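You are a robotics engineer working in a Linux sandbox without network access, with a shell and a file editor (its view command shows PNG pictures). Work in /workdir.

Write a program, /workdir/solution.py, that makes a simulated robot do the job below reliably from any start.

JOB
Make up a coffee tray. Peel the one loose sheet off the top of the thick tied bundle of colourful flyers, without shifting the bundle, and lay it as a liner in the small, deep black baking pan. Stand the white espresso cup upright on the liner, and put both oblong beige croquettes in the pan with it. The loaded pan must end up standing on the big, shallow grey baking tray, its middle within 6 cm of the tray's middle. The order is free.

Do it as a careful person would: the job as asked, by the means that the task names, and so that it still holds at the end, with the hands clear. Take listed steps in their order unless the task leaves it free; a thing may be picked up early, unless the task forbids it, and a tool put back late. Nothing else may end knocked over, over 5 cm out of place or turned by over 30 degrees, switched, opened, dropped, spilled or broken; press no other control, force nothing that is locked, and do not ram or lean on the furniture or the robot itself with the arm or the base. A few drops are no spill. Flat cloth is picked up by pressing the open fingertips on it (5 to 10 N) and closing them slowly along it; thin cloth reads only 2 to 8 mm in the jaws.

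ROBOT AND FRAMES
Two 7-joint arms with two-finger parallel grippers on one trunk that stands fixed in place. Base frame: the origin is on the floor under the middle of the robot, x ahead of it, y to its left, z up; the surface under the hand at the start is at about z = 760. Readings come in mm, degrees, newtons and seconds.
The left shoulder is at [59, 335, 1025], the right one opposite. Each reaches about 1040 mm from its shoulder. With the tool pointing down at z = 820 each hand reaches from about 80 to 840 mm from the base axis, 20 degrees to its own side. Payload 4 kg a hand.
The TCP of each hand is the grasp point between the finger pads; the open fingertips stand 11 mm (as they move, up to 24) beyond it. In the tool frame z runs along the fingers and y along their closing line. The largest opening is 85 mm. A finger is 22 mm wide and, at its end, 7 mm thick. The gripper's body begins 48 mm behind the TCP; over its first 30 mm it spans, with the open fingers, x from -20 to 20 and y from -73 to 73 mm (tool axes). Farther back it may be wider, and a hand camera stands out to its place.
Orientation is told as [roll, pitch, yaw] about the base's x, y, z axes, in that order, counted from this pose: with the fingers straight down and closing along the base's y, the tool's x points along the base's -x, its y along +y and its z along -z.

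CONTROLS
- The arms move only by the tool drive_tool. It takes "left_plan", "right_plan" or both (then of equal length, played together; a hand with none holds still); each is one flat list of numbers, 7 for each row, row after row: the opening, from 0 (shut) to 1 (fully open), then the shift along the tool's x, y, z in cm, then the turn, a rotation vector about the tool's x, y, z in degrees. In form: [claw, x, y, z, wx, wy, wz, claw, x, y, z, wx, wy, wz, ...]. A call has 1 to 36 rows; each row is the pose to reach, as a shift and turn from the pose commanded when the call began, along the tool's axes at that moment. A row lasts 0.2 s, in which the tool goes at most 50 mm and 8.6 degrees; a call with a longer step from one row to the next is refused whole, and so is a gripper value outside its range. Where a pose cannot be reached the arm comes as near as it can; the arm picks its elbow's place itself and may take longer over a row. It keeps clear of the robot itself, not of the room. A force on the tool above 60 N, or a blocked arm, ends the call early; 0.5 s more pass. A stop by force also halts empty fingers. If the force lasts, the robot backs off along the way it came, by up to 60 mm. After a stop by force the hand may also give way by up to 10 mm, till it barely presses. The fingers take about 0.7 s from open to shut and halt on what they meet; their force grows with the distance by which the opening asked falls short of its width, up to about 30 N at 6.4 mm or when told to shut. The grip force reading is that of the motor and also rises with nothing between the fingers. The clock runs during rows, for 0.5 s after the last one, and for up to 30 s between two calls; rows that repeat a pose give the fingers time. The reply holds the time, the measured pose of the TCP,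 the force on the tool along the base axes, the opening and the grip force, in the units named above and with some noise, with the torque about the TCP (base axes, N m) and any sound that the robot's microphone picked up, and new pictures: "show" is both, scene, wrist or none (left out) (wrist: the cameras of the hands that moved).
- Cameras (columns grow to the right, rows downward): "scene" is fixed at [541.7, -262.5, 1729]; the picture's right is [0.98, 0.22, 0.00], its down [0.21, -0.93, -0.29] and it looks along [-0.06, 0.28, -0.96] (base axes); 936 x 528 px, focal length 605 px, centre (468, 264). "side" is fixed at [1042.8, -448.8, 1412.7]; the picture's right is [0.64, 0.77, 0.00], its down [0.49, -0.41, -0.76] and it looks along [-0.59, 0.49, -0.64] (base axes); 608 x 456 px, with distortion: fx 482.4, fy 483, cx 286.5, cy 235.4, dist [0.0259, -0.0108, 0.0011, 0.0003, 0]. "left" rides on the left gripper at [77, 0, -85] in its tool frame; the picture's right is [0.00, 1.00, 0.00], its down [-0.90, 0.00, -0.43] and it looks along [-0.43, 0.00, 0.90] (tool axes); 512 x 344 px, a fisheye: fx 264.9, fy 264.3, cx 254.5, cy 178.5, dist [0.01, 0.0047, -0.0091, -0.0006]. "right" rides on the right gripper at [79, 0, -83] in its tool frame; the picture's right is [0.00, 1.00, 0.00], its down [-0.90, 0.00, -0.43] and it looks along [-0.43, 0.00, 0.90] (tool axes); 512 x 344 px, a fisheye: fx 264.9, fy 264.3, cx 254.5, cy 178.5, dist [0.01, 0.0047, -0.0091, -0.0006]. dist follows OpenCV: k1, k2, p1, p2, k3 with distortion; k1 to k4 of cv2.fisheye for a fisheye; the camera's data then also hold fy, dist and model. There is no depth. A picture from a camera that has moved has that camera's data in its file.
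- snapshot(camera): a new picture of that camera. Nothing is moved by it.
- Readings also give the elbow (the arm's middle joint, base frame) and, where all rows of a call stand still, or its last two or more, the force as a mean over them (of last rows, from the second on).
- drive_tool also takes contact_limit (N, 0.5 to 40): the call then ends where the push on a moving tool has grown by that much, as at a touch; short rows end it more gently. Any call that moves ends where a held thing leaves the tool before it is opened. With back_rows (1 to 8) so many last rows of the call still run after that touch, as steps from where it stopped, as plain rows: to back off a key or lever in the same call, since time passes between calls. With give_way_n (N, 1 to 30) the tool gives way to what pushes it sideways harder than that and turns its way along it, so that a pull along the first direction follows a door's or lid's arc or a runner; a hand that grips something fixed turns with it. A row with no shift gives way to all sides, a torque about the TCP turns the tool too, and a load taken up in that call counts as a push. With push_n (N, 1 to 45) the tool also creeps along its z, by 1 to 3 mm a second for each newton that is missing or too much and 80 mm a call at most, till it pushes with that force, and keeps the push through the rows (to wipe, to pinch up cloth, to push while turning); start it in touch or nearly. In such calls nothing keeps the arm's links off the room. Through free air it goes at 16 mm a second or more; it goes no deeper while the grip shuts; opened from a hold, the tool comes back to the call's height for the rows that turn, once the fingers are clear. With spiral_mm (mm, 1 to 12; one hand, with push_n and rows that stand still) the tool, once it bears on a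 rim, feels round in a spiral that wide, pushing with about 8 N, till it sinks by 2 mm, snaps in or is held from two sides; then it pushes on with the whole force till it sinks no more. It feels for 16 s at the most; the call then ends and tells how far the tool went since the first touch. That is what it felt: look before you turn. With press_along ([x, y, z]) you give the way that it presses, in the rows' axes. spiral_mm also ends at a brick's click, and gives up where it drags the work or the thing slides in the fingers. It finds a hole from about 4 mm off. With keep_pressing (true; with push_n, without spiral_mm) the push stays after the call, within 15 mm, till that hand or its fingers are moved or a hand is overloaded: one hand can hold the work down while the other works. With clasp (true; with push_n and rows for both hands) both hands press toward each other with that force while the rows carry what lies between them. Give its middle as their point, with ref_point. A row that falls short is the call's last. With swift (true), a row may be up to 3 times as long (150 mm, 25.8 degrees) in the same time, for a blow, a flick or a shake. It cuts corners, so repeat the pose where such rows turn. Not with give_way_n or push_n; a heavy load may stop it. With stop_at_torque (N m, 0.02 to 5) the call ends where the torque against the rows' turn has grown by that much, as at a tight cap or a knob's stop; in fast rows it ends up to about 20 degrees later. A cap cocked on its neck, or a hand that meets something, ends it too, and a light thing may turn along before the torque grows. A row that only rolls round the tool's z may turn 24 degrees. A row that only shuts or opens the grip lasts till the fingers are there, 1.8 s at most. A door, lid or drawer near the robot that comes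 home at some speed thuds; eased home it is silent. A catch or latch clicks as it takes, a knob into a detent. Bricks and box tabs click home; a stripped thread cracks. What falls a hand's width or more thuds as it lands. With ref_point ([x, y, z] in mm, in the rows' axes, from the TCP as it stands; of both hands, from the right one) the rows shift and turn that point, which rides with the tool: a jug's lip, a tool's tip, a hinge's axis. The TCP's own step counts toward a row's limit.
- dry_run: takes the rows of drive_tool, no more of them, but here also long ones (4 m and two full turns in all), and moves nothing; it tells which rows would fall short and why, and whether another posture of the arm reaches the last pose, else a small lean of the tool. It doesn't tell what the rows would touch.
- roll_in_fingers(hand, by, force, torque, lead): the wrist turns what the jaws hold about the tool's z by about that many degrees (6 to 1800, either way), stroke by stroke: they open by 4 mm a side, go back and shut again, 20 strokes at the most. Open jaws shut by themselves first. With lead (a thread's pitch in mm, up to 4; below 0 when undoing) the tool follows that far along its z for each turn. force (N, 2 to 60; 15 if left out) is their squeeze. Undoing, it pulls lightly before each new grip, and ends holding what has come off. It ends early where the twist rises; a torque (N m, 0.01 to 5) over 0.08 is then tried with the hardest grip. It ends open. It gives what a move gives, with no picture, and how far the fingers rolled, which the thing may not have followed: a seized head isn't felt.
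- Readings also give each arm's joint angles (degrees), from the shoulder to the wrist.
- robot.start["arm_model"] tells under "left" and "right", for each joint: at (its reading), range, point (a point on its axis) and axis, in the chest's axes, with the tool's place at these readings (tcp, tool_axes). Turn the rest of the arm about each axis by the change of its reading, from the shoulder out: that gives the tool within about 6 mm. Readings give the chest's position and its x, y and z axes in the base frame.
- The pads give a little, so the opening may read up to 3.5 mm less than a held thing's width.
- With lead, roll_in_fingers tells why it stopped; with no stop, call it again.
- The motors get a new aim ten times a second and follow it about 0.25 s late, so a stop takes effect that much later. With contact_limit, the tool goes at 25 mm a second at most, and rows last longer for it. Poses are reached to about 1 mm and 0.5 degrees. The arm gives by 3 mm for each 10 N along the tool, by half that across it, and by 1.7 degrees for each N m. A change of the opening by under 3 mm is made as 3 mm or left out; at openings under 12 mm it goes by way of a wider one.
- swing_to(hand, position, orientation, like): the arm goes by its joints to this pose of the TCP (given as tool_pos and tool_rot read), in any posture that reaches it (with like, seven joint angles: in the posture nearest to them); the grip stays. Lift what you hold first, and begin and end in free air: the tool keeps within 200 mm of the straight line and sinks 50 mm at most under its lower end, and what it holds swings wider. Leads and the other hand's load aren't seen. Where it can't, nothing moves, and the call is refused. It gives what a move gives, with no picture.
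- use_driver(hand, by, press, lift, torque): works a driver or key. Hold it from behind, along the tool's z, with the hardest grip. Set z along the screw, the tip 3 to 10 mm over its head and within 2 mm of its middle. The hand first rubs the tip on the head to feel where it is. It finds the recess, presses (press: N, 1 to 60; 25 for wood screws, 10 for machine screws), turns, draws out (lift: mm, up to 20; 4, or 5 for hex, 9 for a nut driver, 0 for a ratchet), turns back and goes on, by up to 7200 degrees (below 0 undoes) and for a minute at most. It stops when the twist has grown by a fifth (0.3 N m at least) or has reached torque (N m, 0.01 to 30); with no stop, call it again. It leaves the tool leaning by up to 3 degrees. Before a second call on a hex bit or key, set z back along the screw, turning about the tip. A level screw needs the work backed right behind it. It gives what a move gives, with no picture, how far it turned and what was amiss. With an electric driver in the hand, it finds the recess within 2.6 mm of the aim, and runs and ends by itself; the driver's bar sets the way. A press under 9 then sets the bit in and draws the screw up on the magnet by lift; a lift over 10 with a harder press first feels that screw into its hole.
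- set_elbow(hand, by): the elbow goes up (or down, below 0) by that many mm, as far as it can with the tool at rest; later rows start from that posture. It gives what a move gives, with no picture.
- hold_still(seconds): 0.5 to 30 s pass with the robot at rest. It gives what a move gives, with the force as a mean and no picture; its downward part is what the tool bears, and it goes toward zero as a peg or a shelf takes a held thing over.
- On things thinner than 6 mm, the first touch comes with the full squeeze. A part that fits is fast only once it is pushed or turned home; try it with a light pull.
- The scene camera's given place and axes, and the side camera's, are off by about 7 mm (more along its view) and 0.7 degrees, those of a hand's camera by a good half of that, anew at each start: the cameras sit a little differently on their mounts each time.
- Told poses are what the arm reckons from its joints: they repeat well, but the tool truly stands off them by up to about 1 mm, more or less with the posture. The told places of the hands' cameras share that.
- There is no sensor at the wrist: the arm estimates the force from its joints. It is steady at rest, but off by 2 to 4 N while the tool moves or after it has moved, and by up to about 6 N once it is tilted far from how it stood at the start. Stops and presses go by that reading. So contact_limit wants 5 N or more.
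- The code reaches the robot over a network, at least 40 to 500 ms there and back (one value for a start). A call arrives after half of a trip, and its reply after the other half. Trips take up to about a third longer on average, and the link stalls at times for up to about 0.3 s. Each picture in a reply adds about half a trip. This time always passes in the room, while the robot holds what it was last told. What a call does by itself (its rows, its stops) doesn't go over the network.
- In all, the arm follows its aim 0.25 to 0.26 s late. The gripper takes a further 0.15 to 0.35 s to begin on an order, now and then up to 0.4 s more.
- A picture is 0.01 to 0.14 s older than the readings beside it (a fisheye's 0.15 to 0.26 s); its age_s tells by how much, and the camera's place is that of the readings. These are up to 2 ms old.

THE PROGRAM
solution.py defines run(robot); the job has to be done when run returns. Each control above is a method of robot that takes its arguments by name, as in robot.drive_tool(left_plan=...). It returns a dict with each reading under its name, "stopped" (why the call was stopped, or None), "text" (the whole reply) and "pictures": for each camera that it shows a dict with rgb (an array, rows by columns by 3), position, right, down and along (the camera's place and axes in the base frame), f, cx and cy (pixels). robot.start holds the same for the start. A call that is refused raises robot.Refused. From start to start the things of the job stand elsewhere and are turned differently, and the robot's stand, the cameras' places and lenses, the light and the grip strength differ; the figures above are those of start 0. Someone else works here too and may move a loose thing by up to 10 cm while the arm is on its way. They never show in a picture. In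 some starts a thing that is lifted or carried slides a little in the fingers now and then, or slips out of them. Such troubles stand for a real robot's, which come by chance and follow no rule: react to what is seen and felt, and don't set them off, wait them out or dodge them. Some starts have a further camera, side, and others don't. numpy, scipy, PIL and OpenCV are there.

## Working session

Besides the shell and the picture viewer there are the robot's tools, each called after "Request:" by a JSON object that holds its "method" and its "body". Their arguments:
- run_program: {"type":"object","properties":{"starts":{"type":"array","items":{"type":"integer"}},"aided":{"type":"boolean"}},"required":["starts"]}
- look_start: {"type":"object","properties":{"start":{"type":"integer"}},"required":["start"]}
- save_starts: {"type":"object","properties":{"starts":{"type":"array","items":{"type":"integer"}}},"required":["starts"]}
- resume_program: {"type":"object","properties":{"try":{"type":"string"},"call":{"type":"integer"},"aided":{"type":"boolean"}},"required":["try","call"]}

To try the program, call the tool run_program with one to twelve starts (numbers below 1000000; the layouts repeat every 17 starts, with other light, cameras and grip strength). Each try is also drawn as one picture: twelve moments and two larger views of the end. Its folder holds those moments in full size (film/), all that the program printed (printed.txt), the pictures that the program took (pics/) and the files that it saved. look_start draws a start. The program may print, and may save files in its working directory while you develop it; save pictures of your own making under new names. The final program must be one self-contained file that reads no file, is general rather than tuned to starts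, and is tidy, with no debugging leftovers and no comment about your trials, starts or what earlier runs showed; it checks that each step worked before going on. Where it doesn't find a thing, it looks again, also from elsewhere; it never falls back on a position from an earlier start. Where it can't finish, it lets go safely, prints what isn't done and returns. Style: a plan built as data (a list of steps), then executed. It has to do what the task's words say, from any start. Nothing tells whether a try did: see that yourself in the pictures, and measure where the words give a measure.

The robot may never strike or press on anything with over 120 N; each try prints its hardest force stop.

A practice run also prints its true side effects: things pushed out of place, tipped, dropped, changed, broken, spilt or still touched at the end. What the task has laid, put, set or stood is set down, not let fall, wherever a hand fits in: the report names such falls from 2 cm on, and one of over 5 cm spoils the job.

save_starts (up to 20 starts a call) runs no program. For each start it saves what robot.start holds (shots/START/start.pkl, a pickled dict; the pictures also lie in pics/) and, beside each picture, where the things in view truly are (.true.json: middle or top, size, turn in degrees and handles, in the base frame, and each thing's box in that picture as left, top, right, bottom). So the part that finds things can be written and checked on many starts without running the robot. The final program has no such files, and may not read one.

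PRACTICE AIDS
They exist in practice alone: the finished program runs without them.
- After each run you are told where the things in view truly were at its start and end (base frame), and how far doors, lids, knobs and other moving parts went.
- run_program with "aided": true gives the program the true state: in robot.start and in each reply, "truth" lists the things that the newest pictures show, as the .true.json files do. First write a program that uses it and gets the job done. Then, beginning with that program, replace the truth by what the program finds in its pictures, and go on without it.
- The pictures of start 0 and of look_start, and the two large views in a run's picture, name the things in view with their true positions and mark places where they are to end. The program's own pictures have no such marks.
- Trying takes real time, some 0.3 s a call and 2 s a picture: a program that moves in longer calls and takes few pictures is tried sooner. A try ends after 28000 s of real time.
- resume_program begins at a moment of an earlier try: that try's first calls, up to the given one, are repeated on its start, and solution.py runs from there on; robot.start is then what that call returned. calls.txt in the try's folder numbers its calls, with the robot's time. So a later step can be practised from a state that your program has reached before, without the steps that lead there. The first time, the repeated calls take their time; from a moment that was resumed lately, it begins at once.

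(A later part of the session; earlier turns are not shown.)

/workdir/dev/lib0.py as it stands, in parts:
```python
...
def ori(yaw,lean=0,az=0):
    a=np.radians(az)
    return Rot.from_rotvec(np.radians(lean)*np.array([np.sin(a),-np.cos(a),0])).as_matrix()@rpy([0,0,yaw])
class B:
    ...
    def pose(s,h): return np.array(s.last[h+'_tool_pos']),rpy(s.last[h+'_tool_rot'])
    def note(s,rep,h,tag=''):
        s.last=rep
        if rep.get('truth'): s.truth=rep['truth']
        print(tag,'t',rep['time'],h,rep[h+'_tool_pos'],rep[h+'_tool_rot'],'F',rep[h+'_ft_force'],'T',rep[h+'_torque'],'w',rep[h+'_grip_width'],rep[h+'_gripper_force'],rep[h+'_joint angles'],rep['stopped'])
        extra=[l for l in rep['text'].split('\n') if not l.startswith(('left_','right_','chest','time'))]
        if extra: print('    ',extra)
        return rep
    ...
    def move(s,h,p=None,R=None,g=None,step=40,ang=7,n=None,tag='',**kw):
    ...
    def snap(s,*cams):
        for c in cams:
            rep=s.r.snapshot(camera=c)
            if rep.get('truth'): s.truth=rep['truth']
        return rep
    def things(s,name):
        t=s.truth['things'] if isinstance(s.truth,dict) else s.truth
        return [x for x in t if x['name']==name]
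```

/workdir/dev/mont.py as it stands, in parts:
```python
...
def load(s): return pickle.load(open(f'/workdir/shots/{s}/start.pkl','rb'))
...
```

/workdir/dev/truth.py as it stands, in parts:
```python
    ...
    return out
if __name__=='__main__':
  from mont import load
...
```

Request:
{"method": "run_program", "body": {"starts": [0], "aided": true}}

```text
start 0: the program ran to its end; ended at 30 s after 20 calls; force stops 0; side effects: none; picture: runs/002_start0/film.png
truly, at the start (base frame, mm): coupon flyer middle [450.0, -270.0, 816.0], its own corners [[406.0, -375.0, 816.0], [515.0, -364.0, 816.0], [494.0, -165.0, 816.0], [385.0, -176.0, 816.0]], 100% lying open; baking pan middle [428.0, 153.0, 780.0], turned -92.0 degrees; espresso cup middle [484.0, -81.0, 785.0], turned -168.0 degrees; croquette middle [722.0, -239.0, 771.0], turned 177.0 degrees; croquette middle [752.0, -171.0, 773.0], turned -9.0 degrees; baking tray middle [719.0, 87.0, 770.0], turned -97.0 degrees; tied bundle of flyers middle [470.0, -270.0, 788.0], turned 0.0 degrees; flour canister middle [800.0, 350.0, 815.0], turned 90.0 degrees; table rag middle [433.0, 473.0, 764.0], its own corners [[370.0, 536.0, 761.0], [369.0, 529.0, 762.0], [373.0, 530.0, 764.0], [381.0, 534.0, 765.0]], 29% lying open; tortilla press lever middle [696.0, 490.0, 806.0], turned to -0.0 degrees (shut 0.0, open 105.0); tortilla press middle [678.0, 490.0, 795.0], turned 90.0 degrees
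truly, at the end (base frame, mm): coupon flyer middle [446.0, -269.0, 829.0], its own corners [[392.0, -336.0, 867.0], [484.0, -356.0, 817.0], [513.0, -203.0, 816.0], [406.0, -186.0, 827.0]], 75% lying open; baking pan middle [428.0, 153.0, 780.0], turned -92.0 degrees; espresso cup middle [484.0, -81.0, 785.0], turned -168.0 degrees; croquette middle [722.0, -239.0, 771.0], turned 177.0 degrees; croquette middle [752.0, -171.0, 773.0], turned -9.0 degrees; baking tray middle [719.0, 87.0, 770.0], turned -97.0 degrees; tied bundle of flyers middle [470.0, -270.0, 788.0], turned 0.0 degrees; kitchen scale middle [680.0, -490.0, 769.0], turned 90.0 degrees; flour canister middle [800.0, 350.0, 815.0], turned 90.0 degrees; table rag middle [433.0, 473.0, 764.0], its own corners [[370.0, 536.0, 761.0], [369.0, 529.0, 762.0], [373.0, 530.0, 764.0], [381.0, 534.0, 765.0]], 29% lying open; kitchen scale tare button middle [766.0, -435.0, 779.0], slid to -0.0 (shut 0.0, open 2.0); tortilla press lever middle [696.0, 490.0, 806.0], turned to -0.0 degrees (shut 0.0, open 105.0); tortilla press middle [678.0, 490.0, 795.0], turned 90.0 degrees; oil dish middle [830.0, -400.0, 778.0], turned -90.0 degrees
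truly, parts that move: tortilla press lever turns from 0 (shut) to 105 (open) degrees: -0 at the start, -0 to -0 on the way, -0 at the end; kitchen scale tare button slides from 0 (shut) to 2 (open) mm: -0 at the start, -0 to -0 on the way, -0 at the end
a turn about the tool's z of: [360.0, -60.0]"]
[{'name': 'coupon flyer', 'centre': [448.0, -274.0, 828.0], 'corners': [[518.0, -212.0, 818.0], [414.0, -199.0, 850.0], [401.0, -333.0, 869.0], [473.0, -362.0, 822.0]], 'top_z': 869.0, 'own_corners': [[401.0, -333.0, 869.0], [473.0, -362.0, 822.0], [518.0, -212.0, 818.0], [414.0, -199.0, 850.0]], 'lies_open': 0.7}]
lift t 16.5 right [448.9, -271.3, 872.5] [0.0, -0.3, 6.1] F [-0.4, -0.2, -1.5] T [-0.08, 0.24, -0.19] w 2.9 4.8 [-18.8, 29.9, -38.2, 110.7, 24.8, 47.4, 153.4] None
     ["right joints allow a turn about the tool's z of: [360.0, -60.0]"]
[{'name': 'coupon flyer', 'centre': [444.0, -274.0, 852.0], 'corners': [[516.0, -216.0, 836.0], [410.0, -198.0, 823.0], [384.0, -325.0, 899.0], [469.0, -363.0, 848.0]], 'top_z': 899.0, 'own_corners': [[384.0, -325.0, 899.0], [469.0, -363.0, 848.0], [516.0, -216.0, 836.0], [410.0, -198.0, 823.0]], 'lies_open': 0.71}]
lift t 18.7 right [450.2, -269.6, 976.3] [0.1, -0.4, 6.1] F [-1.1, 0.1, -0.1] T [-0.16, -0.2, -0.18] w 2.9 4.6 [-24.2, 21.4, -44.3, 100.5, 16.4, 64.4, 160.8] None
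     ["right joints allow a turn about the tool's z of: [360.0, -70.0]"]
[{'name': 'coupon flyer', 'centre': [445.0, -272.0, 956.0], 'corners': [[517.0, -214.0, 940.0], [411.0, -197.0, 925.0], [386.0, -323.0, 1004.0], [470.0, -361.0, 951.0]], 'top_z': 1004.0, 'own_corners': [[386.0, -323.0, 1004.0], [470.0, -361.0, 951.0], [517.0, -214.0, 940.0], [411.0, -197.0, 925.0]], 'lies_open': 0.68}]
down t 23.1 right [450.5, -270.1, 841.1] [0.0, -0.5, 6.1] F [-3.6, -1.8, 12.9] T [0.15, -0.14, 0.02] w 3.1 4.1 [-16.9, 33.4, -36.1, 112.7, 28.8, 42.6, 149.8] None
     ["right joints allow a turn about the tool's z of: [360.0, -60.0]"]
 t 27.5 right [451.0, -270.1, 840.7] [0.0, -0.4, 6.1] F [-1.5, -1.1, 0.7] T [0.14, -0.24, 0.17] w 85.3 0.0 [-16.9, 33.5, -36.2, 112.5, 28.8, 42.7, 149.7] None
     ["right joints allow a turn about the tool's z of: [360.0, -60.0]"]
lift t 30.1 right [448.5, -270.3, 970.8] [0.0, -0.5, 6.1] F [-0.1, -0.2, -2.0] T [-0.12, 0.07, -0.21] w 85.3 0.1 [-25.0, 21.7, -45.4, 101.5, 17.3, 63.4, 160.0] None
     ["right joints allow a turn about the tool's z of: [360.0, -70.0]"]
[{'name': 'coupon flyer', 'centre': [446.0, -269.0, 829.0], 'corners': [[513.0, -203.0, 816.0], [406.0, -186.0, 827.0], [392.0, -336.0, 867.0], [484.0, -356.0, 817.0]], 'top_z': 867.0, 'own_corners': [[392.0, -336.0, 867.0], [484.0, -356.0, 817.0], [513.0, -203.0, 816.0], [406.0, -186.0, 827.0]], 'lies_open': 0.75}]
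```

```bash
cd /workdir/runs/002_start0; ls . pics; cut -c1-330 printed.txt | head -30; cat calls.txt | cut -c1-150
```

```text
.:
calls.txt
film
film.png
pics
printed.txt
solution.py

pics:
000_left.json
000_left.png
000_right.json
000_right.png
000_scene.json
000_scene.png
000_side.json
000_side.png
002_right.json
002_right.png
004_right.json
004_right.png
010_right.json
010_right.png
011_side.json
011_side.png
013_right.json
013_right.png
014_side.json
014_side.png
016_right.json
016_right.png
017_side.json
017_side.png
023_right.json
023_right.png
024_side.json
024_side.png
<class 'list'>
['stopped', 'text', 'time', 'left_tool_pos', 'left_tool_rot', 'left_ft_force', 'left_torque', 'left_grip_width', 'left_gripper_force', 'left_joint angles', 'left_elbow', 'right_tool_pos', 'right_tool_rot', 'right_ft_force', 'right_torque', 'right_grip_width', 'right_gripper_force', 'right_joint angles', 'right_elbow', 'chest pos
['Refused', '_answer', '_n', 'start']
 t 1.6 right [449.5, -270.4, 935.3] [0.0, 0.3, 5.9] F [-1.3, -1.6, 0.9] T [0.32, -0.04, 0.14] w 85.3 0.0 [-21.3, 24.4, -41.0, 104.5, 18.5, 58.2, 158.8] None
     ["right joints allow a turn about the tool's z of: [360.0, -70.0]"]
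dict_keys(['stopped', 'text', 'taken', 'truth', 'pictures']) taken
 t 2.9 right [450.4, -269.4, 846.6] [0.0, -0.2, 6.1] F [-0.3, 0.3, 0.1] T [0.02, 0.0, -0.04] w 59.3 0.2 [-16.4, 32.6, -35.5, 112.1, 27.0, 43.5, 151.4] None
     ["right joints allow a turn about the tool's z of: [360.0, -60.0]"]
touch t 4.7 right [450.7, -269.7, 836.0] [0.0, -0.3, 6.1] F [-1.2, -0.3, 0.3] T [0.2, -0.05, 0.25] w 59.3 0.4 [-15.7, 33.7, -34.5, 112.7, 28.2, 41.8, 150.2] stopped in row 6 (right hand): the force on the tool changed by as much as was asked; the commanded pose now lies on the row's line, as far along as the tool got
     ["right joints allow a turn about the tool's z of: [360.0, -60.0]", "stopped in row 6 (right hand): the force on the tool changed by as much as was asked; the commanded pose now lies on the row's line, as far along as the tool got"]
push t 5.9 right [450.9, -269.6, 835.7] [-0.1, -0.3, 6.0] F [-3.1, -0.9, 8.3] T [0.24, -0.02, 0.16] w 60.1 1.5 [-15.6, 33.7, -34.4, 112.8, 28.3, 41.7, 150.1] None
     ["right joints allow a turn about the tool's z of: [360.0, -60.0]"]
pinch t 14.7 right [451.8, -269.1, 841.3] [0.0, -0.6, 6.1] F [-0.6, -2.7, 8.0] T [0.16, -0.08, 0.0] w 3.6 6.8 [-16.1, 33.1, -35.2, 112.4, 28.0, 42.4, 150.5] None
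     ["right joints allow a turn about the tool's z of: [360.0, -60.0]"]
[{'name': 'coupon flyer', 'centre': [448.0, -274.0, 828.0], 'corners': [[518.0, -212.0, 818.0], [414.0, -199.0, 850.0], [401.0, -333.0, 869.0], [473.0, -362.0, 822.0]], 'top_z': 869.0, 'own_corners': [[401.0, -333.0, 869.0], [473.0, -362.0, 822.0], [518.0, -212.0, 818.0], [414.0, -199.0, 850.0]], 'lies_open': 0.7}]
lift t 16.5 right [448.9, -271.3, 872.5] [0.0, -0.3, 6.1] F [-0.4, -0.2, -1.5] T [-0.08, 0.24, -0.19] w 2.9 4.8 [-18.8, 29.9, -38.2, 110.7, 24.8, 47.4, 153.4] None
     ["right joints allow a turn about the tool's z of: [360.0, -60.0]"]
[{'name': 'coupon flyer', 'centre': [444.0, -274.0, 852.0], 'corners': [[516.0, -216.0, 836.0], [410.0, -198.0, 823.0], [384.0, -325.0, 899.0], [469.0, -363.0, 848.0]], 'top_z': 899.0, 'own_corners': [[384.0, -325.0, 899.0], [469.0, -363.0, 848.0], [516.0, -216.0, 836.0], [410.0, -198.0, 823.0]], 'lies_open': 0.71}]
lift t 18.7 right [450.2, -269.6, 976.3] [0.1, -0.4, 6.1] F [-1.1, 0.1, -0.1] T [-0.16, -0.2, -0.18] w 2.9 4.6 [-24.2, 21.4, -44.3, 100.5, 16.4, 64.4, 160.8] None
     ["right joints allow a turn about the tool's z of: [360.0, -70.0]"]
[{'name': 'coupon flyer', 'centre': [445.0, -272.0, 956.0], 'corners': [[517.0, -214.0, 940.0], [411.0, -197.0, 925.0], [386.0, -323.0, 1004.0], [470.0, -361.0, 951.0]], 'top_z': 1004.0, 'own_corners': [[386.0, -323.0, 1004.0], [470.0, -361.0, 951.0], [517.0, -214.0, 940.0], [411.0, -197.0, 925.0]], 'lies_open': 0.68}]
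down t 23.1 right [450.5, -270.1, 841.1] [0.0, -0.5, 6.1] F [-3.6, -1.8, 12.9] T [0.15, -0.14, 0.02] w 3.1 4.1 [-16.9, 33.4, -36.1, 112.7, 28.8, 42.6, 149.8] None
     ["right joints allow a turn about the tool's z of: [360.0, -60.0]"]
 t 27.5 right [451.0, -270.1, 840.7] [0.0, -0.4, 6.1] F [-1.5, -1.1, 0.7] T [0.14, -0.24, 0.17] w 85.3 0.0 [-16.9, 33.5, -36.2, 112.5, 28.8, 42.7, 149.7] None
     ["right joints allow a turn about the tool's z of: [360.0, -60.0]"]
lift t 30.1 right [448.5, -270.3, 970.8] [0.0, -0.5, 6.1] F [-0.1, -0.2, -2.0] T [-0.12, 0.07, -0.21] w 85.3 0.1 [-25.0, 21.7, -45.4, 101.5, 17.3, 63.4, 160.0] None
     ["right joints allow a turn about the tool's z of: [360.0, -70.0]"]
[{'name': 'coupon flyer', 'centre': [446.0, -269.0, 829.0], 'corners': [[513.0, -203.0, 816.0], [406.0, -186.0, 827.0], [392.0, -336.0, 867.0], [484.0, -356.0, 817.0]], 'top_z': 867.0, 'own_corners': [[392.0, -336.0, 867.0], [484.0, -356.0, 817.0], [513.0, -203.0, 816.0], [406.0, -186.0, 827.0]], 'lies_open': 0.75}]
1 1.6 s drive_tool
2 1.7 s snapshot
3 2.9 s drive_tool
4 3.0 s snapshot
5 4.7 s drive_tool
6 5.9 s drive_tool
7 14.7 s drive_tool
8 14.8 s snapshot
9 14.9 s snapshot
10 16.5 s drive_tool
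11 16.6 s snapshot
12 16.7 s snapshot
13 18.7 s drive_tool
14 18.8 s snapshot
15 18.9 s snapshot
16 23.1 s drive_tool
17 27.5 s drive_tool
18 30.1 s drive_tool
19 30.2 s snapshot
20 30.3 s snapshot
```

View /workdir/runs/002_start0/film.png

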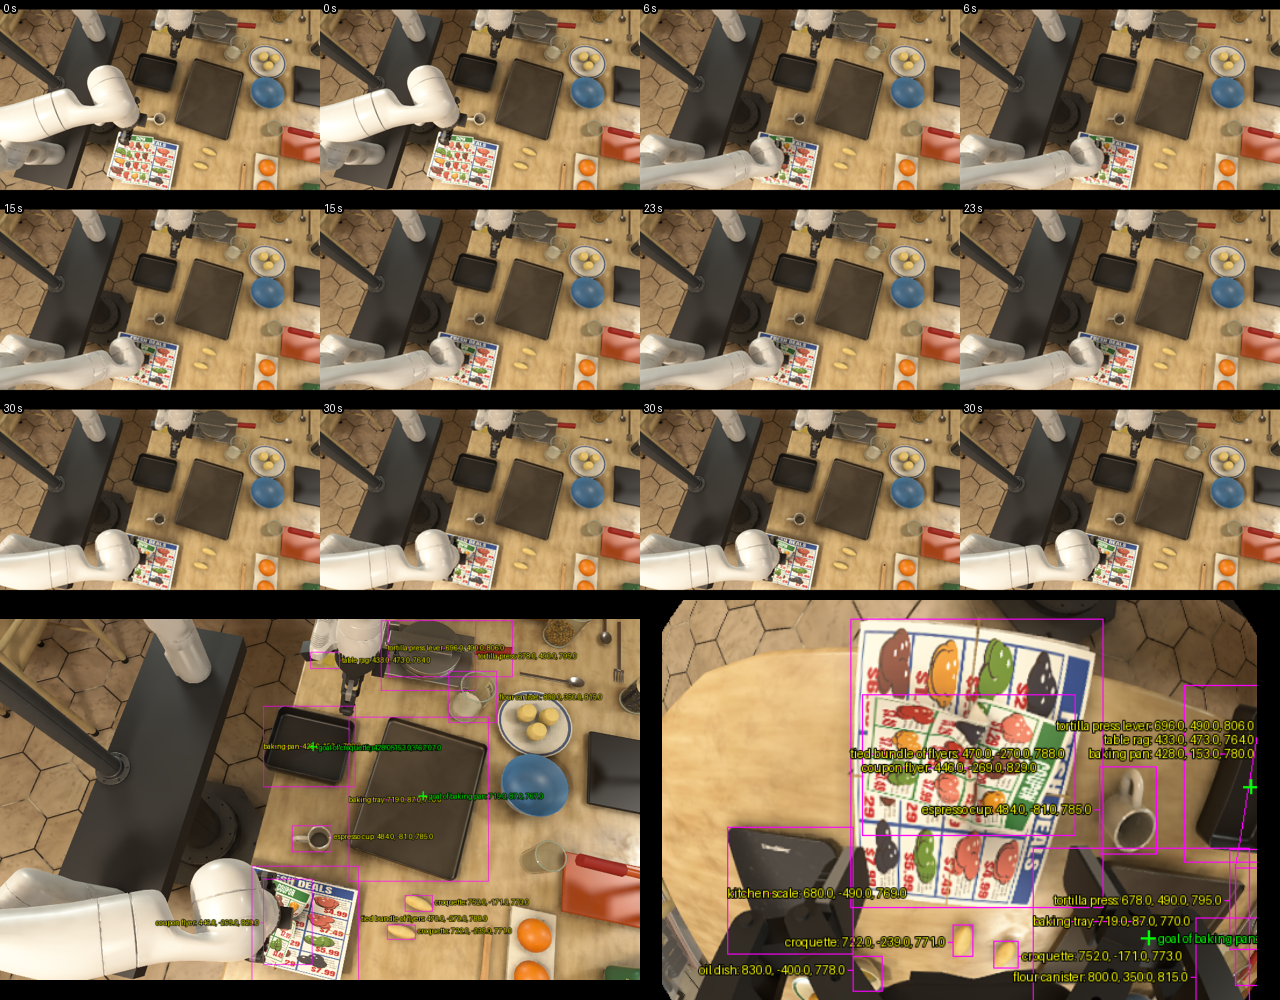

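```bash
cd /workdir; cat > dev/sheet.py <<'E'
import sys,glob,cv2,numpy as np,os
# usage: sheet.py rundir pattern cols out [scale]
def sheet(files,cols,out,w=512):
    ims=[]
    for f in files:
        im=cv2.imread(f); h=int(im.shape[0]*w/im.shape[1]); im=cv2.resize(im,(w,h),interpolation=cv2.INTER_AREA)
        cv2.putText(im,os.path.basename(f)[:-4],(5,18),0,0.6,(0,255,0),2); ims.append(im)
    H=max(i.shape[0] for i in ims)
    ims=[cv2.copyMakeBorder(i,0,H-i.shape[0],0,0,0) for i in ims]
    while len(ims)%cols: ims.append(np.zeros_like(ims[0]))
    cv2.imwrite(out,np.vstack([np.hstack(ims[k:k+cols]) for k in range(0,len(ims),cols)]),[cv2.IMWRITE_JPEG_QUALITY,90])
if __name__=='__main__':
    cols=int(sys.argv[1]); w=int(sys.argv[2]); sheet(sys.argv[3:],cols,'/workdir/dev/s.jpg',w)
E
cd runs/002_start0/pics; python3 /workdir/dev/sheet.py 3 512 002_right.png 004_right.png 01*.png 02*.png; ls ../film
```

```text
00_0s.png
01_0s.png
02_6s.png
03_6s.png
04_15s.png
05_15s.png
06_23s.png
07_23s.png
08_30s.png
09_30s.png
10_30s.png
11_30s.png
```

View /workdir/dev/s.jpg

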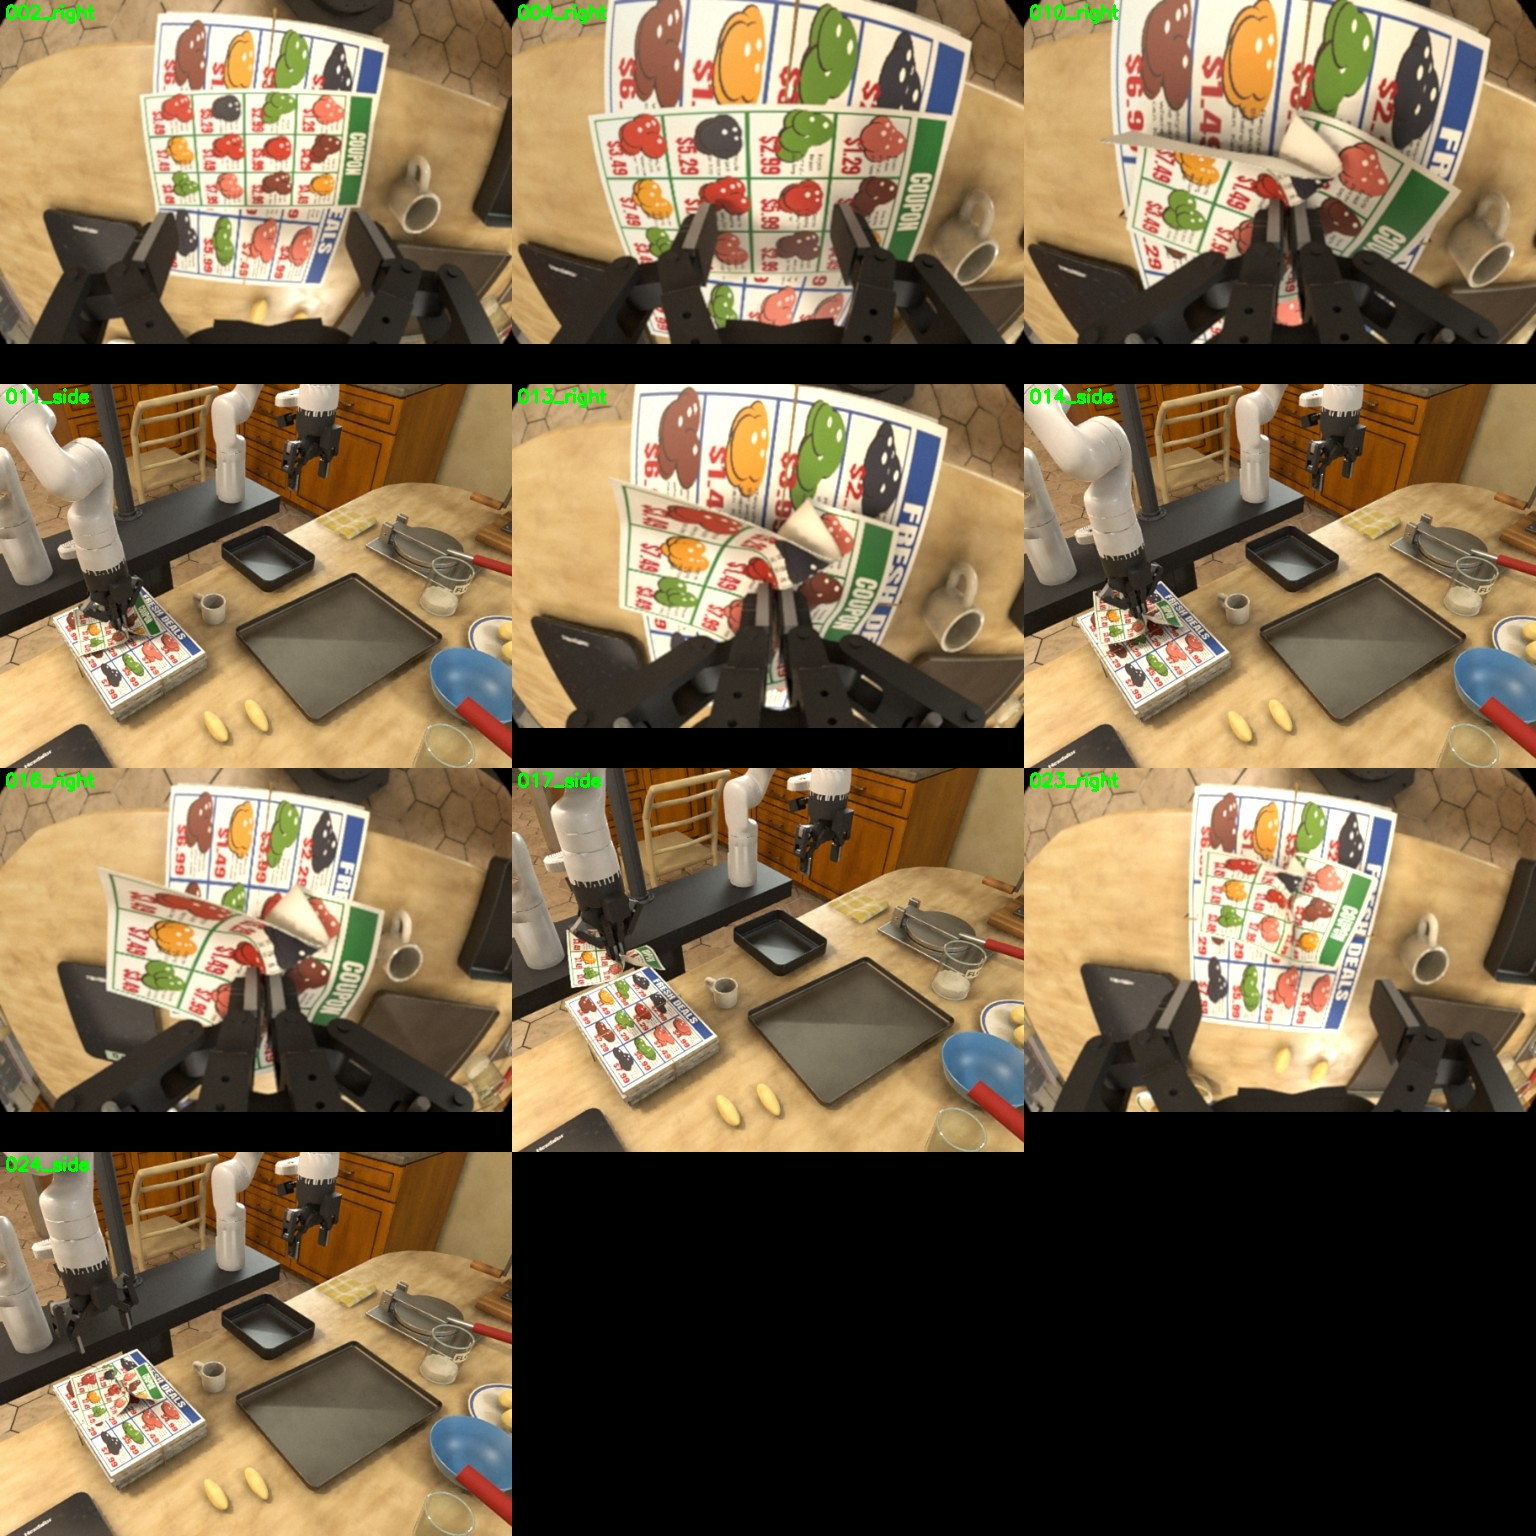

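```bash
cd /workdir; python3 - <<'E'
import re
s=open('dev/lib0.py').read()
s=s.replace("""        extra=[l for l in rep['text'].split('\\n') if not l.startswith(('left_','right_','chest','time'))]""","""        extra=[l for l in rep['text'].split('\\n') if not l.startswith(('left_','right_','chest','time','right j','left j','stopped'))]""").replace("rep['stopped'])\n        extra","(rep['stopped'] or '')[:70])\n        extra")
import pickle
ids={pickle.load(open(f'shots/{k}/start.pkl','rb'))['left_tool_pos'][0]:k for k in range(17)}
s+=f"IDS={ids}\n"
s+='''
def fl(b):
    f=b.things('coupon flyer')
    if f: f=f[0]; print('   FLYER',f['centre'],f['own_corners'],f['top_z'],f['lies_open']); return f
'''
open('dev/lib0.py','w').write(s)
E
cat dev/lib0.py > solution.py; cat >> solution.py <<'E'
def run(robot):
    b=B(robot); k=IDS[robot.start['left_tool_pos'][0]]
    op,yaw,dl,ds={1:(30,6,0,0),2:(40,-84,0,0),3:(18,6,0,0),4:(40,6,-65,0),5:(40,6,0,-38),7:(30,-84,0,-25)}[k]
    f=b.things('coupon flyer')[0]; c=np.array(f['centre'])
    a=np.radians(6); c=c+dl*np.array([-np.sin(a),np.cos(a),0])+ds*np.array([np.cos(a),np.sin(a),0])
    h='right'
    b.move(h,c+[0,0,120],ori(yaw),g=op/85)
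    b.move(h,c+[0,0,32])
    b.move(h,c+[0,0,0],step=3,contact_limit=5,tag='touch')
    b.move(h,n=3,push_n=7,tag='push')
    b.move(h,g=0,n=6,push_n=7,tag='pinch')
    p=b.pose(h)[0]
    b.move(h,c+[0,0,100],step=8,tag='lift')
    b.snap('side','right'); fl(b)
    b.move(h,p+[0,0,6],step=8,tag='down')
    b.move(h,g=0.6,n=4)
    b.move(h,c+[0,0,120],step=15,tag='lift')
    b.snap('right'); fl(b)
E
```

```text
(no output)
```

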